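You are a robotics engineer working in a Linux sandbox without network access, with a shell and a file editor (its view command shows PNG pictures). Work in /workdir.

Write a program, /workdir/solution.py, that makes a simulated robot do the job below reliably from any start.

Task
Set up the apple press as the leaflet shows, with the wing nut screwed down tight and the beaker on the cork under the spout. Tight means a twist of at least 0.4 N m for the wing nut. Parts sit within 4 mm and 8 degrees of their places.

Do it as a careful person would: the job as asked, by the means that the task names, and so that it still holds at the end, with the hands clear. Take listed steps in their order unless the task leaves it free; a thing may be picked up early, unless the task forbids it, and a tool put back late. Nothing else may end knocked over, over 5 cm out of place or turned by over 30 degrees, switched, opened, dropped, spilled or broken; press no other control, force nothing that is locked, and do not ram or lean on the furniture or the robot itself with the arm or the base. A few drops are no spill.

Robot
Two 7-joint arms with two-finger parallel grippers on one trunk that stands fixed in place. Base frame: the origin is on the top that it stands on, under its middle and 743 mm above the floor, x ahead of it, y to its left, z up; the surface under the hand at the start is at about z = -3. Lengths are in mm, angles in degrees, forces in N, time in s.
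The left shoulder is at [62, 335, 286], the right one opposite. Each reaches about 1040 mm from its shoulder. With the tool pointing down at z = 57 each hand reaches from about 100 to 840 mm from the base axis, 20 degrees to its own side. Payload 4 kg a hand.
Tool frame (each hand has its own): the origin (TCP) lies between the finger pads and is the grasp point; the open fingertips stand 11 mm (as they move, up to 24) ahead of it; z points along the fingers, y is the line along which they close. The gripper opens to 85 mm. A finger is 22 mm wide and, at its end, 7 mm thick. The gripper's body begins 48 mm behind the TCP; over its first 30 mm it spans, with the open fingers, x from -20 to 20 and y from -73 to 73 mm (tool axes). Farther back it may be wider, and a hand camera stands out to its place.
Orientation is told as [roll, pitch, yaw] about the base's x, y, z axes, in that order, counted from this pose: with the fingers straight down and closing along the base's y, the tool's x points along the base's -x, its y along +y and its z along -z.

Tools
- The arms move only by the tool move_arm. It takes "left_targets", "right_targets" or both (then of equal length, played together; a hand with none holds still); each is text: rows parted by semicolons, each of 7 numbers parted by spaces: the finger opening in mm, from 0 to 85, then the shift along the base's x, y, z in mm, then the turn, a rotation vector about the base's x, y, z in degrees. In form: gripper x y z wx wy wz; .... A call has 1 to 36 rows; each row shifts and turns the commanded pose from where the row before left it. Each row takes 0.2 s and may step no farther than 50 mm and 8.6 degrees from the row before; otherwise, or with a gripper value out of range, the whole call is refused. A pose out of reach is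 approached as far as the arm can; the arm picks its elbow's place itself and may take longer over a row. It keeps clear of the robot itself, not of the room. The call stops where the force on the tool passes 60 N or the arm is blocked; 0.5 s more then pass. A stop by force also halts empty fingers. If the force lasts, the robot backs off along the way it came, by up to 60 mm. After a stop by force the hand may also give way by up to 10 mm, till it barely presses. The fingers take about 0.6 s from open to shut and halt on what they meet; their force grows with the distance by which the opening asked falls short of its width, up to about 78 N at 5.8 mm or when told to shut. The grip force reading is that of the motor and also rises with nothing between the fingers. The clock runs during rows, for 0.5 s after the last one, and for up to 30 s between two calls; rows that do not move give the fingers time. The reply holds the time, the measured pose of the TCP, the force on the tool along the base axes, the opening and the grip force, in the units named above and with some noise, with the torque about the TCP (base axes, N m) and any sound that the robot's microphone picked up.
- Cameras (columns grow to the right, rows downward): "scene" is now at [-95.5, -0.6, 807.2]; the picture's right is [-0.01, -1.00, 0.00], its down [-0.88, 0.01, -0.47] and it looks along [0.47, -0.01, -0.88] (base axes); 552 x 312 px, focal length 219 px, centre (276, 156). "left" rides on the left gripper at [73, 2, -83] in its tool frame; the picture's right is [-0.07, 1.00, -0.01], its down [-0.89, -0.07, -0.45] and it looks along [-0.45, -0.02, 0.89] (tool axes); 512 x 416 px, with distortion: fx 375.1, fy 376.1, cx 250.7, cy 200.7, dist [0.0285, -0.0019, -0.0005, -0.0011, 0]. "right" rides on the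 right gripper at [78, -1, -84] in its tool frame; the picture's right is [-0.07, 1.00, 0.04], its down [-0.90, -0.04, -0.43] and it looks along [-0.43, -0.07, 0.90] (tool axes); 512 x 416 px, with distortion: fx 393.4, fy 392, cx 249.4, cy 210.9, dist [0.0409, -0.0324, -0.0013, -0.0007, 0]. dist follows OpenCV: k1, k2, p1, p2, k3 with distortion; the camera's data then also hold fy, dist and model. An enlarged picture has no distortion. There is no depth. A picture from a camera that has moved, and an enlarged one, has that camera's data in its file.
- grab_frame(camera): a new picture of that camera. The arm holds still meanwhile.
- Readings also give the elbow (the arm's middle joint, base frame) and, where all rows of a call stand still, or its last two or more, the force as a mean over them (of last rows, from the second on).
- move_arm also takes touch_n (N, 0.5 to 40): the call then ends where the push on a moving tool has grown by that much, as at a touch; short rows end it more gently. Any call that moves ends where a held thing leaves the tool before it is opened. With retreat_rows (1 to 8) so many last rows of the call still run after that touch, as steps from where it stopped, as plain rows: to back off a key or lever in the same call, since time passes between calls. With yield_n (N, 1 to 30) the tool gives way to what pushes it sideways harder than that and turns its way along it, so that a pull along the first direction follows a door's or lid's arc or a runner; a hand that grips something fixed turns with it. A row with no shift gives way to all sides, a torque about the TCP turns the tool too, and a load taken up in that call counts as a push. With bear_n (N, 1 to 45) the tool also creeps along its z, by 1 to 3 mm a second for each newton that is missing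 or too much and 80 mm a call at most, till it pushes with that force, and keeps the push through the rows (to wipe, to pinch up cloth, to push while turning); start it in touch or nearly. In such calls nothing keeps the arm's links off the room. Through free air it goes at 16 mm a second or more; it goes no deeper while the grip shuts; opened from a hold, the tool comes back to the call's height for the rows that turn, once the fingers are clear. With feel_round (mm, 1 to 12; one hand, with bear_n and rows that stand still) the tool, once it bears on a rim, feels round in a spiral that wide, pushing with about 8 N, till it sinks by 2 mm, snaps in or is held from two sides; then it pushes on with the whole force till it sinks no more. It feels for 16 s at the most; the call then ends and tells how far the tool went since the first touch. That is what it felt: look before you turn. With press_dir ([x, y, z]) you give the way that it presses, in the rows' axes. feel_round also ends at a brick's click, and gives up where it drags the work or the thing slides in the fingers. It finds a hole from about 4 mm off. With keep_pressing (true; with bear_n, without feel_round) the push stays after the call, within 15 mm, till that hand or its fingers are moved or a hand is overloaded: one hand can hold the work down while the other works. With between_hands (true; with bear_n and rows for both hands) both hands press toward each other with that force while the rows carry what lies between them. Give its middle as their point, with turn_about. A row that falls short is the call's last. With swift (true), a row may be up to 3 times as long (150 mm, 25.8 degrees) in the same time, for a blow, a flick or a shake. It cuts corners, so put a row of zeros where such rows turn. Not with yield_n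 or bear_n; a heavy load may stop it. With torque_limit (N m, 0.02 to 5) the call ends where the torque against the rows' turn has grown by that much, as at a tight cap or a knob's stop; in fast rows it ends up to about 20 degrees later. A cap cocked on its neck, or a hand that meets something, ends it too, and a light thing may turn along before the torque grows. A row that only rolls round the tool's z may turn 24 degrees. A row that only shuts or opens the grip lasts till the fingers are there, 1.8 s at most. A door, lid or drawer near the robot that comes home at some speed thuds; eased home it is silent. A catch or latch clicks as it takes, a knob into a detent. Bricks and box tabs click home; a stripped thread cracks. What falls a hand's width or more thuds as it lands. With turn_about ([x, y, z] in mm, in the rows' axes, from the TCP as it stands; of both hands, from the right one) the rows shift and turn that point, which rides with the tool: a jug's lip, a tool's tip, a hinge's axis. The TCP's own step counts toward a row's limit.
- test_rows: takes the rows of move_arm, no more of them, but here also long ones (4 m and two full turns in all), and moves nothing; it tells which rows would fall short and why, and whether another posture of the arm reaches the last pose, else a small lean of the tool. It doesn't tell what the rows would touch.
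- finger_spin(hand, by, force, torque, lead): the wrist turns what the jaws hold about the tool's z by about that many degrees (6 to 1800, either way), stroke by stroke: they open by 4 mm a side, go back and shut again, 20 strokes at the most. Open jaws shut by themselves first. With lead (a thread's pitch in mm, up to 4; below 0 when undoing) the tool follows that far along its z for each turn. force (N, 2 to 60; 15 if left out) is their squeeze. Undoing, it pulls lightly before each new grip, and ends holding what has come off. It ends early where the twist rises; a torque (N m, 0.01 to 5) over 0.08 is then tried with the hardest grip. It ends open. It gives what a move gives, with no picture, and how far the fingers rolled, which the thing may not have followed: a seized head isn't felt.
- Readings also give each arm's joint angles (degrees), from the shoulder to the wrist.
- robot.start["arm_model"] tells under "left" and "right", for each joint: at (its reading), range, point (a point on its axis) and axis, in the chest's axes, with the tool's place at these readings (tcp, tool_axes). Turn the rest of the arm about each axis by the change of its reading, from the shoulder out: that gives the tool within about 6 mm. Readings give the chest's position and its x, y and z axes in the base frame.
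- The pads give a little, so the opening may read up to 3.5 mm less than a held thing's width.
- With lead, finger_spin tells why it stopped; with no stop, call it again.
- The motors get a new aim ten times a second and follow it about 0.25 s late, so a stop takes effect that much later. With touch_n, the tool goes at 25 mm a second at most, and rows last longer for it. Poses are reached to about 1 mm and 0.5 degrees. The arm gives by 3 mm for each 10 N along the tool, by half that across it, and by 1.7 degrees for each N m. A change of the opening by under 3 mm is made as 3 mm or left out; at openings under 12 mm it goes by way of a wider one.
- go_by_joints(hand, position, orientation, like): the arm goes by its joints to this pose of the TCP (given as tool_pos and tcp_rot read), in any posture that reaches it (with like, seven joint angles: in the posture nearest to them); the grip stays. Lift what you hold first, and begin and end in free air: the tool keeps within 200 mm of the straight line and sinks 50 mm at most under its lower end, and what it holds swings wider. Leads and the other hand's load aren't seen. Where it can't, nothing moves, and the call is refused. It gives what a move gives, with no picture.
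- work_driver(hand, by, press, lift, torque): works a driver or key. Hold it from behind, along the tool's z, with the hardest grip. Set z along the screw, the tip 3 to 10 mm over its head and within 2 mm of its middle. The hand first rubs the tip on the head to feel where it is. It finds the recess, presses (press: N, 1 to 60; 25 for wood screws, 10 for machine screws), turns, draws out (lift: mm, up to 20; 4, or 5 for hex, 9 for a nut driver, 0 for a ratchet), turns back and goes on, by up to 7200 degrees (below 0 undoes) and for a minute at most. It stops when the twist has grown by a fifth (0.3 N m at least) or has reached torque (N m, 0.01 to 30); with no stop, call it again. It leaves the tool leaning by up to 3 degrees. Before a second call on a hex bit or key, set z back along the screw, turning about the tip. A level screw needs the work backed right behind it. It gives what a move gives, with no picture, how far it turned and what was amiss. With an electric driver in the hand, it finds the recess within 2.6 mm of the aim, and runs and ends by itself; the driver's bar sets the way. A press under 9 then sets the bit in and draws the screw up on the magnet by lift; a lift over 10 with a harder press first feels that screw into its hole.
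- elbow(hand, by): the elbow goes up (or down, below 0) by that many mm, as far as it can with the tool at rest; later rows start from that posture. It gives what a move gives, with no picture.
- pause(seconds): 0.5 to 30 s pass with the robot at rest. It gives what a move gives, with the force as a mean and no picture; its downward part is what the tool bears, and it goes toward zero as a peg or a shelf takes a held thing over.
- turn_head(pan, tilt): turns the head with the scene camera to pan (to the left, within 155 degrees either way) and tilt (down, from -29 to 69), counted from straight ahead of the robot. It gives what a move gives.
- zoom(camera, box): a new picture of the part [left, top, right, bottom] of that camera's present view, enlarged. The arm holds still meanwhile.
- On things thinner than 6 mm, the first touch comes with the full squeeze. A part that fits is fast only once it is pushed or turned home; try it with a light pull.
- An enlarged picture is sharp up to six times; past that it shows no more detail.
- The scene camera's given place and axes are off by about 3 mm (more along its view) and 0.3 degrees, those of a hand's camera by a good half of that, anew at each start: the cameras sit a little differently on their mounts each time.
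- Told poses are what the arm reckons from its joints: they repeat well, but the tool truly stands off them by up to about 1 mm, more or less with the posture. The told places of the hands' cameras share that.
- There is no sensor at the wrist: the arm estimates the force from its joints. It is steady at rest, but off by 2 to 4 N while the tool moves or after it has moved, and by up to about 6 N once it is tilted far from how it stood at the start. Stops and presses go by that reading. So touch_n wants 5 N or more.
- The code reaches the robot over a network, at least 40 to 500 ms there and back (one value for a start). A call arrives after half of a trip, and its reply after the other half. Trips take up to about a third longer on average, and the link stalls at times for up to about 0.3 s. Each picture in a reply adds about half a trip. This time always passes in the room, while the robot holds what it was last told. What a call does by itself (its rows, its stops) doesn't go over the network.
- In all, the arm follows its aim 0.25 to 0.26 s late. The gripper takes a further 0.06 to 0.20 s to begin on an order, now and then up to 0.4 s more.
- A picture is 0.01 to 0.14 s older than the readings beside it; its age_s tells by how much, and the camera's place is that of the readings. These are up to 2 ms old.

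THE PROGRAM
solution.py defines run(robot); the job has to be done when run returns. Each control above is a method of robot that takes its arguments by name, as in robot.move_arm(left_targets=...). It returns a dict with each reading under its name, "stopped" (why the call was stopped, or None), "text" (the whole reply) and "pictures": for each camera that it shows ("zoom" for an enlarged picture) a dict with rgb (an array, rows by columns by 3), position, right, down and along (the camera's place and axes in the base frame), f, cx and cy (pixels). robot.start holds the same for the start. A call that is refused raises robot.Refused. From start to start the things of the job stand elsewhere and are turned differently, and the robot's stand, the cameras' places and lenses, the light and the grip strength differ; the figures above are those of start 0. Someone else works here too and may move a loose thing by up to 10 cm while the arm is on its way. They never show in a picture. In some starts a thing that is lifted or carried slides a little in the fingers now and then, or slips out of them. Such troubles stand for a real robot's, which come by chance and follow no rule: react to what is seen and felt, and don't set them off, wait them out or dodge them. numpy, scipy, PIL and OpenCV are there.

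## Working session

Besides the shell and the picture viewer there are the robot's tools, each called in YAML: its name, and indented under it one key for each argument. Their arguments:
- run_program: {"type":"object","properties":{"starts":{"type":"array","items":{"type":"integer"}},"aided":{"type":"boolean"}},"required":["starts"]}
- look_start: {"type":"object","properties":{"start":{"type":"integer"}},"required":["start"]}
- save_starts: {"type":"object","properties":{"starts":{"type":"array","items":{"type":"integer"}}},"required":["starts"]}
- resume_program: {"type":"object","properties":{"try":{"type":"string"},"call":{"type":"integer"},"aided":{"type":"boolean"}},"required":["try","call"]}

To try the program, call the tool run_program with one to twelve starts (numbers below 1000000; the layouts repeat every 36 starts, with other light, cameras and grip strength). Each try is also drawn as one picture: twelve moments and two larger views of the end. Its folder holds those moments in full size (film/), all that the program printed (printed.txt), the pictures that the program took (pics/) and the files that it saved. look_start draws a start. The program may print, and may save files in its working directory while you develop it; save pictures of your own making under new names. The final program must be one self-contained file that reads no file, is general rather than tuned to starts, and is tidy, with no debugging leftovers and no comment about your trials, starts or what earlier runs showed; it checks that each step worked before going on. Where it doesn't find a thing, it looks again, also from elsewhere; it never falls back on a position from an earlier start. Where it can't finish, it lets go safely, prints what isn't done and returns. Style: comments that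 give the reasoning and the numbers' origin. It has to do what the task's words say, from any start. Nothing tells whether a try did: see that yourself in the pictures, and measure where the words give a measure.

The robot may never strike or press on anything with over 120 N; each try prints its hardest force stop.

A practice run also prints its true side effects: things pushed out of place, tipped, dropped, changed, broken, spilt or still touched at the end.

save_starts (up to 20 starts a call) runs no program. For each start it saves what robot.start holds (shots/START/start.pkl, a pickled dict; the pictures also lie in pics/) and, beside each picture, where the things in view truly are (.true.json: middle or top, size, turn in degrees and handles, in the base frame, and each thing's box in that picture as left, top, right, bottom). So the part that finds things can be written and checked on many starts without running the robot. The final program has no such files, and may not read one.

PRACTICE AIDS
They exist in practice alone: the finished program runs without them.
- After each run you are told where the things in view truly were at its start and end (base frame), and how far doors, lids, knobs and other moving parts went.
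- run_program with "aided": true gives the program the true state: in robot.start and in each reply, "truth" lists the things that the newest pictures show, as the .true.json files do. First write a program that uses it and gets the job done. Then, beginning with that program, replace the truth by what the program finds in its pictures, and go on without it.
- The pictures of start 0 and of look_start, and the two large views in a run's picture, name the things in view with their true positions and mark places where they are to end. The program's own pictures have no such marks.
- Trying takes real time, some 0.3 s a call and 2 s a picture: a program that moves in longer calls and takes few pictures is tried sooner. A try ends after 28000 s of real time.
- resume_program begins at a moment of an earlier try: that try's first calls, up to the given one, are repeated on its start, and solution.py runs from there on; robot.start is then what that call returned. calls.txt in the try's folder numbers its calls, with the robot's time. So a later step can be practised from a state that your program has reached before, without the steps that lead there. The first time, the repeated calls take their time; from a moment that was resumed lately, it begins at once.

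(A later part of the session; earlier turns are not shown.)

```bash
cd /workdir/dev && wc -l src/*.py && cat src/10_geom.py src/20_shapes.py
```

```text
  163 src/10_geom.py
  136 src/20_shapes.py
  217 src/30_vision.py
  108 src/40_arm.py
  112 src/45_motion.py
  207 src/50_plan.py
  192 src/55_grasp.py
   99 src/60_eyes.py
 1234 total
import collections
import copy
import functools
import itertools

import cv2
import numpy as np
from scipy import ndimage
from scipy.sparse.csgraph import dijkstra
from scipy.spatial.distance import cdist
from scipy.spatial.transform import Rotation

# --------------------------------------------------------------------------------------
# Geometry. Lengths are in mm, angles in degrees; a pose is a 4 x 4 matrix.
# --------------------------------------------------------------------------------------


def shift(x=0.0, y=0.0, z=0.0):
    pose = np.eye(4)
    pose[:3, 3] = x, y, z
    return pose


def turn(x=0.0, y=0.0, z=0.0):
    """The pose that turns by this rotation vector."""
    pose = np.eye(4)
    pose[:3, :3] = cv2.Rodrigues(np.radians([x, y, z]))[0]
    return pose


def inverse(pose):
    return np.linalg.inv(pose)


def apply(pose, points):
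    return np.asarray(points, float) @ pose[:3, :3].T + pose[:3, 3]


def norm(vectors):
    return np.sqrt(np.sum(np.square(vectors), axis=-1))


def wrap(angle, period=360):
    return (angle + period / 2) % period - period / 2


def yaw_of(pose):
    return np.degrees(np.arctan2(pose[1, 0], pose[0, 0]))


def tilt_of(pose):
    return np.degrees(np.arccos(np.clip(pose[2, 2], -1, 1)))


def step_between(a, b):
    """The shift and the rotation vector, in base axes, that lead from pose a to pose b."""
    spin = Rotation.from_matrix(b[:3, :3] @ a[:3, :3].T).as_rotvec(degrees=True)
    return b[:3, 3] - a[:3, 3], spin


def stepped(pose, move, spin=(0, 0, 0)):
    """The pose shifted, and turned about its own origin, in base axes."""
    out = turn(*spin) @ pose
    out[:3, 3] = pose[:3, 3] + move
    return out


def slab(start, ray, low, high):
    """The stretch of t over which start + t * ray lies between low and high."""
    ray = np.where(np.abs(ray) < 1e-9, 1e-9, ray)
    a, b = (low - start) / ray, (high - start) / ray
    return np.minimum(a, b), np.maximum(a, b)


def line_samples(a, b):
    """Points along an edge with its direction; the rounded corners are left out."""
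    a, b = np.array(a, float), np.array(b, float)
    length = norm(b - a)
    count = int(np.clip(length // 3, 1, 30))
    along = (np.arange(count) + 1.0) / (count + 1)
    return np.c_[a + along[:, None] * (b - a), np.tile((b - a) / length, (count, 1))]


class Box:
    """A solid between two corners."""

    def __init__(self, low, high):
        self.low, self.high = np.minimum(low, high) * 1.0, np.maximum(low, high) * 1.0
        self.corners = np.array(list(itertools.product(*zip(self.low, self.high))))
        self.rims = np.vstack([line_samples(a, b)
                               for a, b in itertools.combinations(self.corners, 2)
                               if np.count_nonzero(a != b) == 1])

    def edges(self, eye):
        return self.rims

    def distance(self, points):
        out = np.maximum(self.low - points, points - self.high)
        return norm(np.maximum(out, 0)) + np.minimum(out.max(axis=-1), 0)

    def hides(self, points, eye):
        enter, leave = slab(points, eye - points, self.low + GRAZE, self.high - GRAZE)
        return np.maximum(enter.max(axis=1), 0) < np.minimum(leave.min(axis=1), 1)


class Tube:
    """An upright disc or ring; with y_from, only the part beyond that y."""

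    def __init__(self, inner, outer, bottom, top, centre=(0, 0), y_from=-1e6):
        self.inner, self.outer, self.bottom, self.top = inner, outer, bottom, top
        self.centre, self.y_from = np.array([*centre, 0.0]), y_from
        rims = []
        for z, radius in itertools.product((bottom, top), (inner, outer)):
            if radius:
                a = np.linspace(0, 2 * np.pi, int(np.clip(2 * radius, 28, 90)), endpoint=False)
                ring = np.c_[radius * np.cos(a), radius * np.sin(a), 0 * a + z,
                             -np.sin(a), np.cos(a), 0 * a]
                rims.append(ring[ring[:, 1] > y_from])
        if y_from > -outer:
            rims += [line_samples((side * inner, y_from, z), (side * outer, y_from, z))
                     for side in (-1, 1) for z in (bottom, top)]
        self.rims = np.vstack(rims) + np.r_[self.centre, 0, 0, 0]

    def edges(self, eye):
        """The rims, and the two upright lines where the wall turns away from the eye."""
        to_eye = (eye - self.centre)[:2]
        half = np.arccos(min(1.0, self.outer / norm(to_eye)))
        out = [self.rims]
        for a in np.arctan2(to_eye[1], to_eye[0]) + np.array([-half, half]):
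            x, y = self.centre[:2] + self.outer * np.array([np.cos(a), np.sin(a)])
            if half > 0.5 and y > self.y_from:
                out.append(line_samples((x, y, self.bottom), (x, y, self.top)))
        return np.vstack(out)

    def distance(self, points):
        radius, z = norm((points - self.centre)[..., :2]), points[..., 2]
        side = np.maximum(radius - self.outer, self.y_from - points[..., 1])
        if self.inner:
            side = np.maximum(side, self.inner - radius)
        up = np.maximum(self.bottom - z, z - self.top)
        return (np.hypot(np.maximum(side, 0), np.maximum(up, 0))
                + np.minimum(np.maximum(side, up), 0))

    def hides(self, points, eye):
        start, ray = points - self.centre, eye - points
        a = np.sum(ray[:, :2] ** 2, axis=1) + 1e-9
        b = np.sum(ray[:, :2] * start[:, :2], axis=1)
        c = np.sum(start[:, :2] ** 2, axis=1)

        def within(radius):
            root = np.sqrt(np.maximum(b * b - a * (c - radius ** 2), 0))
            return (-b - root) / a, (-b + root) / a

        spans = np.array([slab(start[:, 2], ray[:, 2], self.bottom + GRAZE, self.top - GRAZE),
                          slab(start[:, 1], ray[:, 1], self.y_from + GRAZE, 1e6),
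                          within(self.outer - GRAZE)])
        enter = np.maximum(spans[:, 0].max(axis=0), 0)
        leave = np.minimum(spans[:, 1].min(axis=0), 1)
        bore = within(self.inner and self.inner + GRAZE)
        return (enter < leave) & ((enter < bore[0]) | (leave > bore[1]))


GRAZE = 0.05   # a line of sight may graze a solid this deep, so that no edge hides itself


# --------------------------------------------------------------------------------------
# The kit and the hand as solids. The kit's sizes were measured in enlarged pictures from
# several sides, at scale 1; the whole kit may be some percent larger or smaller. Each
# part's origin is on its underside. The press's origin is on the table under the spindle,
# with x along the spout; a half-moon's origin is the middle of its circle.
# --------------------------------------------------------------------------------------

TRAY_FLOOR, TRAY_RIM, SPINDLE_TOP = 82, 94, 246
CORK_X, CORK_TOP = 118, 13

SOLIDS = {
    "press": [Box((-90, -84.5, 0), (164.5, 84.5, 12)),                  # base board
              Tube(0, 33, 12.7, CORK_TOP, centre=(CORK_X, 0)),
              Tube(0, 71.1, 77, TRAY_FLOOR), Tube(71, 75, 77, TRAY_RIM),
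              Box((75, -11, 72), (106, 11, 87)),                        # spout
              Tube(0, 7, TRAY_FLOOR, 216), Tube(0, 5.7, 216, 243),      # shank and thread
              Tube(0, 4.8, 243, SPINDLE_TOP)],                          # plain tip
    "drain board": [Tube(13.9, 67, 0, 8), Tube(8, 14, 0, 19), Tube(8, 11, 19, 22)],
    "basket": [Tube(55, 61, 0, 70), Tube(15.5, 55.1, 0, 54),            # staves and pulp
               Tube(60.9, 62, 6, 16), Tube(60.9, 62, 48, 58)],          # hoops
    "half-moon": [Tube(9, 53, 0, 9.6, y_from=1), Box((-38, 14, 9.5), (38, 34, 23.5))],
    "block": [Box((-42, -10, 0), (42, 10, 20))],
    "pressure plate": [Tube(15.9, 39, 0, 6), Tube(8, 16, 0, 20)],
    "wing nut": [Tube(6.3, 13, 0, 19.5), Box((12.3, -4.4, 4.7), (41.5, 4.4, 23)),
                 Box((-12.3, -4.4, 4.7), (-41.5, 4.4, 23))],
    "beaker": [Tube(25.7, 28, 0, 51.5), Tube(0, 25.8, 0, 3)],
}


class Thing:
    """Solids at a pose and a scale."""

    def __init__(self, kind, pose, scale=1.0, solids=None):
        self.kind, self.pose, self.scale = kind, pose, scale
        self.solids = solids or SOLIDS[kind]
        self.outline = np.vstack([solid.rims[:, :3] for solid in self.solids])
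        self.middle = (self.outline.min(axis=0) + self.outline.max(axis=0)) / 2
        self.reach = norm(self.outline - self.middle).max()

    @property
    def frame(self):
        return self.pose * [self.scale, self.scale, self.scale, 1]

    @property
    def centre(self):
        return apply(self.frame, self.middle)

    @property
    def radius(self):
        return self.reach * self.scale

    @property
    def points(self):
        return apply(self.frame, self.outline)

    @property
    def balls(self):
        """Balls that enclose the edges, one for each cell of a coarse grid."""
        cells = np.floor((self.outline - self.middle * [1, 1, 0]) / 40)
        groups = [self.points[(cells == cell).all(axis=1)] for cell in np.unique(cells, axis=0)]
        return np.array([[*group.mean(axis=0), norm(group - group.mean(axis=0)).max()]
                         for group in groups])

    def at(self, pose, scale=None):
        moved = copy.copy(self)
        moved.pose, moved.scale = pose, scale or self.scale
        return moved

    def distance(self, points):
        local = apply(inverse(self.frame), points)
        return self.scale * np.min([solid.distance(local) for solid in self.solids], axis=0)

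    def gap_to(self, other, far=30.0):
        """The free gap to another thing, below 0 where they overlap and `far` at the most."""
        gap = far
        if norm(self.centre - other.centre) < self.radius + other.radius + far:
            for a, b in ((self, other), (other, self)):
                points = a.points
                near = points[norm(points - b.centre) < b.radius + far]
                gap = min(gap, b.distance(near).min(initial=far))
        return gap

    def hides(self, points, eye):
        hidden = np.zeros(len(points), bool)
        near = balls_hide(np.r_[self.centre, self.radius + 2][None], points, eye)
        if near.any():
            back = inverse(self.frame)
            local, eye = apply(back, points[near]), apply(back, eye)
            hidden[near] = np.any([solid.hides(local, eye) for solid in self.solids], axis=0)
        return hidden

    def edges(self, eye):
        """Edge points and directions, in the thing's own frame, that face this eye."""
        eye = apply(inverse(self.frame), eye)
        edges = np.vstack([solid.edges(eye) for solid in self.solids])
        return edges[~np.any([solid.hides(edges[:, :3], eye) for solid in self.solids], axis=0)]


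def balls_hide(balls, points, eye):
    """Which points lie behind any of the balls (rows of x, y, z, radius)."""
    rays, centres = points - eye, balls[:, :3] - eye
    square = np.sum(rays ** 2, axis=1)[:, None]
    dots = rays @ centres.T
    t = np.clip(dots / square, 0, 1)
    miss = np.sum(centres ** 2, axis=1) - 2 * t * dots + t * t * square
    return (miss < balls[:, 3] ** 2).any(axis=1)


def fingertip(opening):
    """How far the tips stand ahead of the TCP: each finger swings on a link of 57 mm."""
    return np.sqrt(57.15 ** 2 - (opening / 2 - 5) ** 2) - 32.4


PAD_HALF, PAD_LENGTH, PAD_THICK, PAD_RUBBER = 11, 37.5, 6.65, 1.55


@functools.lru_cache(maxsize=None)
def gripper(opening, camera=None):
    """The gripper in its tool frame, as the other hand's camera shows it from two sides."""
    y, tip = opening / 2, fingertip(opening)
    solids = [Box((-20, -73, -100), (20, 73, -48)), Tube(0, 39, -170, -100),
              Box((-55, -18, -126), (-31, 18, -84))]                    # plug housing
    for side in (-1, 1):
        solids += [Box((-PAD_HALF, side * y, tip - PAD_LENGTH),
                       (PAD_HALF, side * (y + PAD_THICK), tip)),
                   Box((-7.5, side * (y + 6), tip - 40), (7.5, side * (y + 12.5), tip - 5)),
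                   Box((-14, side * y, tip - 56), (14, side * (y + 31), tip - 38)),
                   Box((-18, side * y, -60), (18, side * min(73, y + 46), tip - 53))]
    if camera:
        x, y, z = camera
        solids += [Box((x - 16, y - 18, z - 34), (x + 26, y + 18, z + 8)),
                   Box((35, -12, -134), (x, 12, z - 16)),               # its bracket
                   Box((35, -50, -170), (80, 50, -138))]                # the wrist's housing
    return Thing("hand", np.eye(4), solids=solids)
```

```bash
cd /workdir/dev && cat src/30_vision.py
```

```text
# --------------------------------------------------------------------------------------
# Measuring in pictures: a thing's edges are laid over the picture and moved until they
# lie on its steps of colour. Steps are taken between logarithms, so that neither the
# light nor a colour cast matters.
# --------------------------------------------------------------------------------------

CLEAR_STEP = 0.04   # a step of log colour per pixel that stands out of the cameras' grain


class View:
    """A picture without distortion, and what of the robot stood in the way when it was taken."""

    def __init__(self, camera, picture, error=(0, 0, 0), balls=None, hands=()):
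        self.camera, self.balls, self.hands = camera, balls, list(hands)
        self.pose = shift(*(np.array(picture["position"]) + error))
        self.pose[:3, :3] = np.c_[picture["right"], picture["down"], picture["along"]]
        self.focal = picture["f"]
        self.tool = self.width = None   # of the hand that took it
        self.middle = np.array([picture["cx"], picture["cy"]]) - 0.5
        self.rgb = np.asarray(picture["rgb"])
        self.size = np.array(self.rgb.shape[1::-1])

    @property
    def eye(self):
        return self.pose[:3, 3]

    def image(self):
        floor = 6 + 0.1 * np.median(self.rgb)   # keeps the grain in dark places small
        return np.log(cv2.GaussianBlur(self.rgb.astype(np.float32), (0, 0), 0.7) + float(floor))

    def project(self, points):
        local = (points - self.eye) @ self.pose[:3, :3]
        return local[..., :2] / np.maximum(local[..., 2:], 1) * self.focal + self.middle

    def sample(self, pixels):
        """The log colour at an array (rows, columns, 2) of pixels."""
        return cv2.remap(self.image, pixels.astype(np.float32), None, cv2.INTER_LINEAR,
                         borderMode=cv2.BORDER_REPLICATE)

    def sees(self, points, screens=()):
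        pixels = self.project(points)
        seen = np.all((pixels > 2) & (pixels < self.size - 3), axis=1)
        if self.balls is not None:
            seen[seen] = ~balls_hide(self.balls, points[seen], self.eye)
        for screen in [*self.hands, *screens]:
            seen[seen] = ~screen.hides(points[seen], self.eye)
        return seen


class Probe:
    """One thing's visible edges in one view, with the picture's steps across each of them."""

    def __init__(self, view, place, x, screens, reach):
        thing = place(x, view)
        edges = thing.edges(view.eye)
        self.share = 0.0
        if len(edges):
            seen = view.sees(apply(thing.frame, edges[:, :3]), screens)
            edges, self.share = edges[seen], seen.mean()
        self.count = len(edges)
        if not self.count:
            return
        self.points = points = apply(thing.frame, edges[:, :3])
        pixels = view.project(points)
        along = view.project(apply(thing.frame, edges[:, :3] + edges[:, 3:])) - pixels
        along /= norm(along)[:, None] + 1e-9
        across = along[:, ::-1] * [1, -1]
        self.pixels = pixels
        self.per_mm = view.focal / np.median(norm(points - view.eye))
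        # How far each edge point moves across its edge for a unit of each parameter.
        self.slopes = np.stack(
            [np.sum((view.project(apply(place(x + step, view).frame, edges[:, :3])) - pixels)
                    * across, axis=1) / 1e-3 for step in 1e-3 * np.eye(len(x))], axis=1)
        span = np.ceil(min(reach * self.per_mm, 150) + 4)
        self.offsets = np.arange(-span, span + 0.1, 0.5)
        line = pixels[:, None] + across[:, None] * self.offsets[:, None]
        colour = sum(view.sample(line + along[:, None] * k) for k in (-1.5, 0, 1.5)) / 3
        steps = 2 * norm(ndimage.gaussian_filter1d(colour, 1.2, axis=1, order=1))
        self.strength = steps ** 2 / (steps ** 2 + CLEAR_STEP ** 2)
        self.peaks = self.strength * (steps >= ndimage.maximum_filter1d(steps, 5, axis=1))

    def nearest(self, width):
        """For each edge point, the offset and the weight of the best step near it."""
        width = max(width * self.per_mm, 1.0)
        score = self.peaks * np.exp(-0.5 * (self.offsets / width) ** 2)
        return self.offsets[score.argmax(axis=1)], score.max(axis=1)

    def votes(self, changes, width):
        """How well the edges would lie on steps after each of these parameter changes."""
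        width = 2 * max(width * self.per_mm, 1.0)
        bell = np.exp(-0.5 * (np.arange(-int(2 * width), int(2 * width) + 1) / width) ** 2)
        spread = np.exp(ndimage.grey_dilation(np.log(self.peaks + 0.02),
                                              structure=np.log(bell)[None], mode="nearest"))
        rows = np.arange(0, self.count, 1 + self.count // 250)
        columns = 2 * (changes @ self.slopes[rows].T - self.offsets[0]) + 0.5
        columns = np.clip(columns, 0, len(self.offsets) - 1).astype(int)
        return spread[rows, columns].mean(axis=1) * self.count


Fit = collections.namedtuple("Fit", "x support share probes")


def fit(views, models, spread, search=None, start=None):
    """Finds the parameters x that lay the models' edges on the pictures.

    A model is (place, screens): place(x, view) gives the thing, and the screens may hide it.
    `spread` is how far each parameter is expected to be from 0. A wide random search over
    `search` comes first, because an edge easily locks on to its neighbour; least squares
    follow. Support is the mean weight of the edges (0 to 1), share the part of them in sight.
    """
    spread = np.array(spread, float)
    search = spread if search is None else np.array(search, float)
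    x = np.zeros(len(spread)) if start is None else np.array(start, float)
    random = np.random.default_rng(0)

    def probe(reach):
        probes = [Probe(view, place, x, screens, reach)
                  for view in views for place, screens in models]
        return [p for p in probes if p.count]

    for part in (1.0, 0.4) if search.any() else ():
        probes = probe(4 * part * search.max())
        if probes:
            draws = np.vstack([np.zeros(len(x)), random.normal(size=(2500, len(x)))])
            changes = draws * search * part
            votes = sum(p.votes(changes, 0.2 * part * search.max()) for p in probes)
            x = x + changes[np.argmax(votes * (1 - 0.01 * norm(draws * (search > 0)) ** 2))]
    for width in (1.0, 0.7, 0.5, 0.4, 0.4):
        probes = probe(3 * width)
        if not probes:
            return Fit(x, 0.0, 0.0, [])
        matrix, pull = np.diag(spread ** -2.0), -x / spread ** 2
        for p in probes:
            offset, weight = p.nearest(width)
            # An edge point is good to a pixel, and to 0.6 mm for the sake of the bevels.
            weight = weight / (1 + (0.6 * p.per_mm) ** 2)
            matrix += p.slopes.T @ (p.slopes * weight[:, None])
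            pull += p.slopes.T @ (offset * weight)
        x = x + np.linalg.solve(matrix, pull)
    support = np.concatenate([p.nearest(0.6)[1] for p in probes]).mean()
    return Fit(x, support, max(p.share for p in probes), probes)


def grid(x_range, y_range, pitch):
    """Points (rows, columns, 3) over a rectangle at z = 0."""
    x, y = np.meshgrid(np.arange(*x_range, pitch), np.arange(*y_range, pitch), indexing="ij")
    return np.dstack([x, y, 0.0 * x])


def find_tray(view):
    """The middle of the press's tray: a green disc of 150 mm with no green around it."""
    points = grid((-200, 950), (-800, 800), 5) + [0, 0, TRAY_FLOOR]
    seen = view.sees(points.reshape(-1, 3)).reshape(points.shape[:2])
    if not seen.any():
        return None
    colour = view.sample(view.project(points))
    green = colour[..., 1] - colour[..., 0]
    green = np.clip((green - np.median(green[seen]) - 0.15) / 0.2, 0, 1) * seen
    radius = norm(grid((-110, 111), (-110, 111), 5))
    disc, ring = radius < 70, (radius > 88) & (radius < 110)
    score = cv2.filter2D(green, -1, disc / disc.sum() - ring / ring.sum())
    return points.reshape(-1, 3)[score.argmax()] if score.max() > 0.3 else None


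def fit_press(view, tray):
    """The press's place, turn and scale in an enlarged picture of it."""
    found = []
    for scale in (0.94, 1.0, 1.06):
        # Up or down the line of sight to the tray at this scale; then all the way round.
        ray = tray - view.eye
        x, y, _ = view.eye + ray * (scale * 86 + TABLE_GUESS - view.eye[2]) / ray[2]
        bowl = Thing("press", shift(x, y, TABLE_GUESS), scale, SOLIDS["press"][2:4])
        result = fit([view], [(sized(bowl), ())], (6, 6, 1e-3, 2))
        found.append((result.support, sized(bowl)(result.x, view)))
    bowl = max(found, key=lambda item: item[0])[1]
    board = Thing("press", bowl.pose, bowl.scale, [SOLIDS["press"][k] for k in (0, 1, 4)])
    scores = []
    for yaw in range(0, 360, 2):
        p = Probe(view, sized(board), np.array([0, 0, yaw, 0.0]), [bowl], 6)
        scores.append(p.nearest(2)[1].sum() / (p.count + 40) if p.count else 0)
    press = Thing("press", bowl.pose @ turn(z=2 * np.argmax(scores)), bowl.scale)
    result = fit([view], [(sized(press), ())], (2, 2, 2, 1))
    return sized(press)(result.x, view), result


TABLE_GUESS = -3.0   # the task's height of the table, till it is measured


def sized(thing):
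    """A model that slides (x, y), turns (yaw) and grows (percent) on the table."""
    return lambda x, view: thing.at(stepped(thing.pose, (x[0], x[1], 0), (0, 0, x[2])),
                                    thing.scale * (1 + x[3] / 100))


def upright(thing):
    """A model that shifts (x, y, z) and turns about the vertical."""
    return lambda x, view: thing.at(stepped(thing.pose, x[:3], (0, 0, x[3])))


def pads(width, side):
    """A finger's pad: black rubber on a grey plate."""
    tip, y = fingertip(width), width / 2
    return [Box((-PAD_HALF, side * (y + a), tip - PAD_LENGTH), (PAD_HALF, side * (y + b), tip))
            for a, b in ((0, PAD_RUBBER), (PAD_RUBBER, PAD_THICK))]


def fit_pads(views):
    """How far a hand's camera is from its told place (tool axes), by where it sees the pads."""
    def finger(side):
        things = {view: Thing("hand", view.tool, solids=pads(view.width, side)) for view in views}
        return lambda x, view: things[view].at(view.tool @ shift(x[0], x[1] + side * x[3], x[2]))

    result = fit(views, [(finger(-1), ()), (finger(1), ())], (2, 2, 3, 0.3))
    return -result.x[:3], result
```

```bash
cd /workdir/dev && cat src/40_arm.py src/45_motion.py
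```

```text
# --------------------------------------------------------------------------------------
# The arms' kinematics. The robot does not keep its links off the room, so the program
# picks every posture itself and checks it first, with the arm as a string of balls.
# --------------------------------------------------------------------------------------

DOWN = np.diag([-1.0, 1, -1, 1])   # the tool's axes at roll = pitch = yaw = 0
JOINT_MARGIN = 2.0                 # degrees kept from each joint's end

# Balls in the tool frame that enclose the fingers, gripper, camera and wrist housing.
HAND_BALLS = np.array([[0, -28, -2, 30], [0, 28, -2, 30], [0, -40, -62, 44], [0, 40, -62, 44],
                       [-10, 0, -115, 52], [80, 0, -98, 32], [55, -25, -153, 36],
                       [55, 25, -153, 36], [0, 0, -185, 43], [0, 0, -230, 43]], float)
# Balls on the links: from which joint to which, how far between them, how far along the
# first one's axis (the joints' housings stand out sideways), and the radius.
LINK_BALLS = np.array([[0, 1, 0.5, 0, 50], [1, 3, 0, -25, 52], [1, 3, 0, 25, 52]]
                      + [[1, 3, t, 0, r] for t, r in zip(np.arange(1, 8) / 8,
                                                         (66, 60, 52, 50, 52, 60, 66))]
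                      + [[3, 5, 0, -25, 52], [3, 5, 0, 25, 52]]
                      + [[3, 5, t, 0, r] for t, r in zip(np.arange(1, 7) / 7,
                                                         (66, 60, 50, 44, 44, 52))]
                      + [[5, 6, 0, -20, 44], [5, 6, 0, 20, 44], [5, 6, 0.25, 0, 52]])
SHOULDER, FOREARM = 3, 13   # so many balls stay at the shoulder; the first beyond the elbow
WRIST = np.r_[:len(LINK_BALLS), len(LINK_BALLS) + np.array([8, 9])]   # all up to the gripper


def column(bottom, top, radius):
    """Balls along a line."""
    count = int(norm(np.subtract(top, bottom)) / radius * 1.3) + 2
    return np.c_[np.linspace(bottom, top, count), np.full(count, radius)]


class Chain:
    """One arm's joints, from robot.start["arm_model"]; postures come in rows of seven."""

    def __init__(self, start, side):
        model = start["arm_model"][side]
        chest = shift(*start["chest position"])
        chest[:3, :3] = np.transpose(start["chest axes"])
        self.at, self.ends = np.array(model["at"]), np.transpose(model["range"])
        self.points = apply(chest, model["point"])
        self.axes = np.array(model["axis"]) @ chest[:3, :3].T
        self.axes /= norm(self.axes)[:, None]
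        self.cross = np.array([np.cross(np.eye(3), axis) for axis in self.axes])
        self.tcp = apply(chest, model["tcp"])
        self.tool = Rotation.from_matrix(
            chest[:3, :3] @ np.transpose(model["tool_axes"])).as_matrix()
        self.foot = self.points[0] * [1, 1, 0]

    def forward(self, postures):
        """The tool poses, and a point on and the direction of each joint's axis."""
        angles = np.radians(np.atleast_2d(postures) - self.at)[:, :, None, None]
        count = len(angles)
        turns = (np.eye(3) + np.sin(angles) * self.cross
                 + (1 - np.cos(angles)) * (self.cross @ self.cross))
        rotation, offset = np.tile(np.eye(3), (count, 1, 1)), np.zeros((count, 3))
        points, axes = np.empty((2, count, 7, 3))
        for j in range(7):
            points[:, j], axes[:, j] = rotation @ self.points[j] + offset, rotation @ self.axes[j]
            rotation = rotation @ turns[:, j]
            offset = points[:, j] - rotation @ self.points[j]
        poses = np.tile(np.eye(4), (count, 1, 1))
        poses[:, :3, :3], poses[:, :3, 3] = rotation @ self.tool, rotation @ self.tcp + offset
        return poses, points, axes

    def solve(self, seeds, poses, rounds=40, margin=JOINT_MARGIN):
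        """Damped least squares from each seed; also which seeds arrived.

        It takes the least joint motion, as the arm itself does when it follows rows.
        """
        postures = np.array(np.atleast_2d(seeds), float)
        poses = np.broadcast_to(poses, (len(postures), 4, 4))
        busy = np.arange(len(postures))
        for _ in range(rounds):
            tools, points, axes = self.forward(postures[busy])
            turns = poses[busy, :3, :3] @ tools[:, :3, :3].transpose(0, 2, 1)
            # 300 mm weigh as much as a radian.
            error = np.c_[(poses[busy, :3, 3] - tools[:, :3, 3]) / 300,
                          Rotation.from_matrix(turns).as_rotvec()]
            on = norm(error) > 5e-4
            busy, error = busy[on], error[on]
            if not len(busy):
                break
            slopes = np.dstack([np.cross(axes, tools[:, None, :3, 3] - points) / 300, axes])[on]
            damping = (1e-4 + 0.02 * norm(error))[:, None, None] * np.eye(6)
            step = (slopes @ np.linalg.solve(slopes.transpose(0, 2, 1) @ slopes + damping,
                                             error[..., None]))[..., 0]
            step /= np.maximum(1, 2 * np.abs(step).max(axis=1, keepdims=True))
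            postures[busy] = np.clip(postures[busy] + np.degrees(step),
                                     self.ends[0] + margin, self.ends[1] - margin)
        return postures, ~np.isin(np.arange(len(postures)), busy)

    def balls(self, postures, carried=HAND_BALLS):
        """The balls (posture, ball, 4) of the links and of what the tool carries."""
        tools, points, axes = self.forward(postures)
        a, b = LINK_BALLS[:, 0].astype(int), LINK_BALLS[:, 1].astype(int)
        links = (points[:, a] + LINK_BALLS[:, 2:3] * (points[:, b] - points[:, a])
                 + LINK_BALLS[:, 3:4] * axes[:, a])
        hand = carried[:, :3] @ tools[:, :3, :3].transpose(0, 2, 1) + tools[:, None, :3, 3]
        radii = np.r_[LINK_BALLS[:, 4], carried[:, 3]]
        return np.dstack([np.hstack([links, hand]), np.tile(radii, (len(tools), 1))])


# The trunk: a drum and a plate at the origin, and the head's mast, which leans back.
TRUNK = Thing("trunk", np.eye(4),
              solids=[Tube(0, 58, -10, 60), Box((-125, -35, 55), (70, 35, 102))])
MAST = column((-10, 0, 100), (-150, 0, 740), 32)


# --------------------------------------------------------------------------------------
# Driving an arm.
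# --------------------------------------------------------------------------------------

MAX_ROWS, MAX_TURN, MAX_OPENING = 36, 8.0, 85.0   # move_arm's limits, the turn rounded down


class Trouble(Exception):
    """A step has not gone as planned; the job looks again and makes a new plan."""


class Arm:
    """One arm: its readings, the pose it was last told to take (aim), and what it holds."""

    def __init__(self, robot, readings, side):
        self.robot, self.readings, self.side = robot, readings, side
        self.chain = Chain(robot.start, side)
        self.lens = View(side, readings["pictures"][side])
        self.mount = inverse(self.pose) @ self.lens.pose
        self.camera_error = np.zeros(3)   # tool axes
        self.aim, self.opening = self.pose, MAX_OPENING
        self.held = None                  # a thing, with its pose in the tool frame

    def read(self, name):
        return np.array(self.readings[f"{self.side}_{name}"], float)

    @property
    def pose(self):
        pose = shift(*self.read("tool_pos"))
        pose[:3, :3] = Rotation.from_euler("xyz", self.read("tcp_rot"), degrees=True).as_matrix()
        return pose @ DOWN

    @property
    def posture(self):
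        return self.read("joint angles")

    @property
    def width(self):
        return float(self.read("gripper_width"))

    @property
    def post(self):
        """Balls round the part of the arm that never moves away: foot to shoulder."""
        return column(self.chain.foot, self.chain.points[1], 52)

    @property
    def body(self):
        """Balls round the arm as it stands."""
        return self.balls(self.posture, self.held)[0]

    def balls(self, postures, held=None):
        carried = np.vstack([HAND_BALLS, held.balls]) if held else HAND_BALLS
        return self.chain.balls(postures, carried)

    def hand(self, pose, opening):
        return gripper(round(opening), tuple(self.mount[:3, 3].round())).at(pose)

    def call(self, tool, **arguments):
        reply = getattr(self.robot, tool)(**arguments)
        self.readings.update(reply)
        return reply["stopped"]

    def play(self, rows, **limits):
        """Runs rows of (opening, shift, turn); tells why they were stopped, if they were."""
        for first in range(0, len(rows), MAX_ROWS):
            part = rows[first:first + MAX_ROWS]
            text = "; ".join(" ".join(f"{v:.4f}" for v in np.hstack(row)) for row in part)
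            stopped = self.call("move_arm", **{f"{self.side}_targets": text}, **limits)
            trail = [self.aim]
            for _, move, spin in part:
                for _ in range(40):
                    trail.append(stepped(trail[-1], move / 40, spin / 40))
            self.aim, self.opening = trail[-1], part[-1][0]
            if stopped:
                # After a stop the robot's aim lies on the rows' line, as far as the tool got.
                miss = (np.array(trail) - self.pose) * [100, 100, 100, 1]
                self.aim = trail[np.argmin(np.square(miss).sum(axis=(1, 2)))]
                if "now the measured one" in self.readings["text"]:
                    self.aim = self.pose
                return stopped
        return None

    def move(self, *poses, pace=25, **limits):
        """Straight lines through the poses, at `pace` mm a row."""
        rows = []
        for a, b in zip([self.aim, *poses], poses):
            move, spin = step_between(a, b)
            count = int(max(norm(move) / pace, norm(spin) / MAX_TURN)) + 1
            rows += [(self.opening, move / count, spin / count)] * count
        return self.play(rows, **limits)

    def grip(self, opening):
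        self.play([(min(opening, MAX_OPENING), np.zeros(3), np.zeros(3))] * 2)

    def swing(self, posture, splits=3):
        """Goes to a posture on the straight line between the joint angles."""
        pose = self.chain.forward(posture)[0][0]
        angles = Rotation.from_matrix((pose @ DOWN)[:3, :3]).as_euler("xyz", degrees=True)
        try:
            stopped = self.call("go_by_joints", hand=self.side, position=pose[:3, 3].tolist(),
                                orientation=angles.tolist(), like=posture.tolist())
            self.aim = self.pose if stopped else pose
        except self.robot.Refused:
            # It takes shorter swings more readily, and a very short one is a straight line.
            if splits:
                self.swing((self.posture + posture) / 2, splits - 1)
                return self.swing(posture, splits - 1)
            stopped = self.move(pose)
        if stopped:
            raise Trouble(f"the {self.side} arm did not get there: {stopped}")
```

```bash
cd /workdir/dev && cat src/50_plan.py
```

```text
# --------------------------------------------------------------------------------------
# Planning: which postures keep clear of everything, and the way from one to the next.
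# --------------------------------------------------------------------------------------

FAR = 80.0          # gaps wider than this are all equally good
SWING_GAP = 25.0    # go_by_joints may miss a posture by some degrees, the elbow by about this
LINK_GAP = 12.0     # rows are followed more closely
CLUTTER = 55.0      # with SWING_GAP, swings pass over any part, even one that has been moved
LINKS = len(LINK_BALLS)


def ball_gaps(a, b):
    """The smallest gap from each ball of a (..., n, 4) to the balls b (..., m, 4)."""
    a, b = a[..., :, None, :], b[..., None, :, :]
    return (norm(a[..., :3] - b[..., :3]) - a[..., 3] - b[..., 3]).min(axis=-1)


Course = collections.namedtuple("Course", "index postures cost")


class Room:
    """What is known of the table and the things on it."""

    def __init__(self, arms):
        self.arms, self.random = arms, np.random.default_rng(0)
        self.press = None
        self.fixtures = []   # wall, shelf and leaflet
        self.loose = []      # parts that lie about
        self.fitted = []     # parts that are in their places

    @property
    def table(self):
        return self.press.pose[2, 3] if self.press else TABLE_GUESS

    @property
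    def things(self):
        return [thing for thing in (TRUNK, self.press, *self.fixtures, *self.loose, *self.fitted)
                if thing]

    def other(self, arm):
        return next(each for each in self.arms if each is not arm)

    @property
    def posts(self):
        return np.vstack([MAST, *(arm.post for arm in self.arms)])

    def room_gaps(self, balls, without=None):
        centres, radii = balls[..., :3], balls[..., 3]
        gaps = np.minimum(FAR, centres[..., 2] - radii - self.table - CLUTTER)
        for thing in self.things:
            near = norm(centres - thing.centre) < thing.radius + radii + FAR
            if thing is not without and near.any():
                gaps[near] = np.minimum(gaps[near], thing.distance(centres[near]) - radii[near])
        return gaps

    def gaps(self, arm, postures, held=None, both=False, without=None):
        """The gap round each of the arm's balls; with `both`, to the other arm as it stands."""
        balls = arm.balls(postures, held)
        centres, radii = balls[..., :3], balls[..., 3]
        gaps = self.room_gaps(balls, without)
        other = self.other(arm)
        robot = np.vstack([MAST, other.post, other.body[:None if both else 0]])
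        apart = (cdist(centres.reshape(-1, 3), robot[:, :3]) - robot[:, 3]).min(axis=1)
        gaps = np.minimum(gaps, apart.reshape(radii.shape) - radii)
        gaps[:, FOREARM:] = np.minimum(gaps[:, FOREARM:], ball_gaps(balls[:, FOREARM:], arm.post))
        gaps[:, LINKS:] = np.minimum(gaps[:, LINKS:],
                                     ball_gaps(balls[:, LINKS:], balls[:, :FOREARM - 1]))
        gaps[:, :SHOULDER] = FAR
        return gaps

    def hand_gap(self, hand, without=None):
        """The gap round a gripper or a part, by its true shape."""
        gaps = [hand.gap_to(thing) for thing in self.things if thing is not without]
        posts = self.posts
        return min(*gaps, (hand.distance(posts[:, :3]) - posts[:, 3]).min() - LINK_GAP)

    def seeds(self, arm, poses):
        """Random elbow-up postures that face the poses."""
        to = poses[:, :3, 3] - arm.chain.foot
        home = arm.chain.tcp - arm.chain.foot
        bearing = wrap(np.degrees(np.arctan2(to[:, 1], to[:, 0]) - np.arctan2(home[1], home[0])))
        seeds = self.random.normal([0, 15, 0, 90, 0, 70, 0], [25, 20, 25, 20, 30, 20, 0],
                                   (len(poses), 7))
        seeds[:, 0] = wrap(seeds[:, 0] + arm.chain.at[[0, 2]].sum()
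                           + bearing * arm.chain.axes[0, 2])
        seeds[:, 6] = self.random.uniform(-170, 170, len(poses))
        return seeds

    def strain(self, arm, postures, gaps):
        """The cost of postures near a joint's end, stretched out, or close to something."""
        ends = np.minimum(postures - arm.chain.ends[0], arm.chain.ends[1] - postures)
        return (np.square(np.maximum(0, 1 - ends / 20)).sum(axis=1) * 3
                + np.square(np.maximum(0, 1 - np.abs(postures[:, [3, 5]]) / 35)).sum(axis=1) * 3
                + np.square(1 - gaps[:, :LINKS].min(axis=1) / FAR) * 2)

    def courses(self, arm, lines, first=None, last=None, without=None):
        """Postures in which the arm can follow straight lines, each a list of poses.

        The lines begin and end in free air, holding `first` and `last`.
        """
        if not lines:
            return []
        index = np.repeat(np.arange(len(lines)), 8 + 60 // len(lines))
        lines = np.array(lines)[index]
        postures, good = arm.chain.solve(self.seeds(arm, lines[:, 1]), lines[:, 1], margin=5)
        trails, cost = np.zeros((len(index), 0, 7)), np.zeros(len(index))
        for k in range(lines.shape[1]):
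            index, lines, trails, cost = index[good], lines[good], trails[good], cost[good]
            if not len(index):
                return []
            postures, good = arm.chain.solve(postures[good], lines[:, k], rounds=15)
            end = k in (0, lines.shape[1] - 1)
            gaps = self.gaps(arm, postures, (last if k else first) if end else None,
                             without=without if k else None)
            good &= gaps.min(axis=1) > SWING_GAP if end else gaps[:, WRIST].min(axis=1) > LINK_GAP
            if k:
                good &= np.abs(postures - trails[:, -1]).max(axis=1) < 50
            trails = np.hstack([trails, postures[:, None]])
            cost = np.maximum(cost, self.strain(arm, postures, gaps))
        return [Course(*each) for each in zip(index[good], trails[good], cost[good])]

    def stations(self, arm, count=250):
        """Random free postures, high above the table, with the tool leaning as it does now."""
        poses = []
        for _ in range(count):
            bearing, yaw, reach, z = self.random.uniform((-2.2, -180, 200, 250),
                                                         (2.2, 180, 560, 520))
            pose = turn(z=yaw) @ (arm.pose if arm.held else DOWN)
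            pose[:3, 3] = arm.chain.foot + [reach * np.cos(bearing), reach * np.sin(bearing), z]
            poses.append(pose)
        postures, good = arm.chain.solve(self.seeds(arm, np.array(poses)), poses, margin=8)
        postures = postures[good]
        return postures[self.gaps(arm, postures, arm.held, True).min(axis=1) > 1.5 * SWING_GAP]

    def can_swing(self, arm, a, b):
        line = np.linspace(a, b, int(np.abs(b - a).max() / 2.5) + 3)
        if arm.held:
            # Parts stay about as level as they are at both ends, above all the full basket.
            up = arm.chain.forward(line)[0][:, 2, :3]
            limit = 20 if arm.held.kind == "basket" else 35
            if np.maximum(up @ up[0], up @ up[-1]).min() < np.cos(np.radians(limit)):
                return False
        gaps = self.gaps(arm, line, arm.held, True)
        return (gaps >= np.minimum(SWING_GAP, np.minimum(gaps[0], gaps[-1]) - 3)).all()

    def route(self, arm, goal):
        """Postures that lead to the goal, by way of as few stations as it takes."""
        if self.can_swing(arm, arm.posture, goal):
            return [goal]
        nodes = np.vstack([arm.posture, goal, self.stations(arm),
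                           *(self.above(arm, end) for end in (arm.posture, goal))])
        lengths = cdist(nodes, nodes) + 30
        free = set()
        for _ in range(600):
            before = dijkstra(lengths, indices=0, return_predecessors=True)[1]
            way = [1]
            while way[0] > 0:
                way.insert(0, before[way[0]])
            if way[0] < 0:
                break
            for a, b in zip(way, way[1:]):
                if (a, b) not in free and not self.can_swing(arm, nodes[a], nodes[b]):
                    lengths[a, b] = lengths[b, a] = 0
                    break
                free.add((a, b))
            else:
                return list(nodes[way[1:]])
        raise Trouble(f"no free way for the {arm.side} arm")

    def above(self, arm, posture):
        """Free postures a little above this one, which lead out of a narrow place."""
        pose = arm.chain.forward(posture)[0][0]
        poses = [stepped(pose, self.random.uniform((-80, -80, 40), (80, 80, 260)))
                 for _ in range(12)]
        postures = arm.chain.solve([posture] * len(poses), poses, margin=6)[0]
        return postures[self.gaps(arm, postures, arm.held, True).min(axis=1) > SWING_GAP]

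    def travel(self, arm, goal):
        for station in self.route(arm, goal):
            # Short swings stay within the bounds that go_by_joints sets for the tool's path.
            for posture in hops(arm.chain, arm.posture, station):
                arm.swing(posture)

    def make_way(self, arm, wanted, gap=90):
        """Takes an arm to its own half of the table, clear of the space (balls) that is wanted."""
        def merit(posture):
            balls = arm.balls(posture)[0, FOREARM - 3:]
            inward = (balls[:, 1] * np.sign(arm.chain.foot[1])).min()
            return min(ball_gaps(balls, wanted).min(), inward - 140, 2 * gap)

        if merit(arm.posture) < gap:
            postures = sorted(self.stations(arm),
                              key=lambda each: 0.3 * norm(each - arm.posture) - merit(each))
            near = [each for each in postures[:8] if self.can_swing(arm, arm.posture, each)]
            for posture in (near or postures)[:1]:
                self.travel(arm, posture)


def hops(chain, a, b):
    """Splits a swing till the tool keeps near the straight line and hardly sinks."""
    path = chain.forward(np.linspace(a, b, 13))[0][:, :3, 3]
    stray = norm(path - np.linspace(path[0], path[-1], 13)).max()
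    if stray < 150 and path[:, 2].min() > min(path[0, 2], path[-1, 2]) - 30:
        return [b]
    return hops(chain, a, (a + b) / 2) + hops(chain, (a + b) / 2, b)
```

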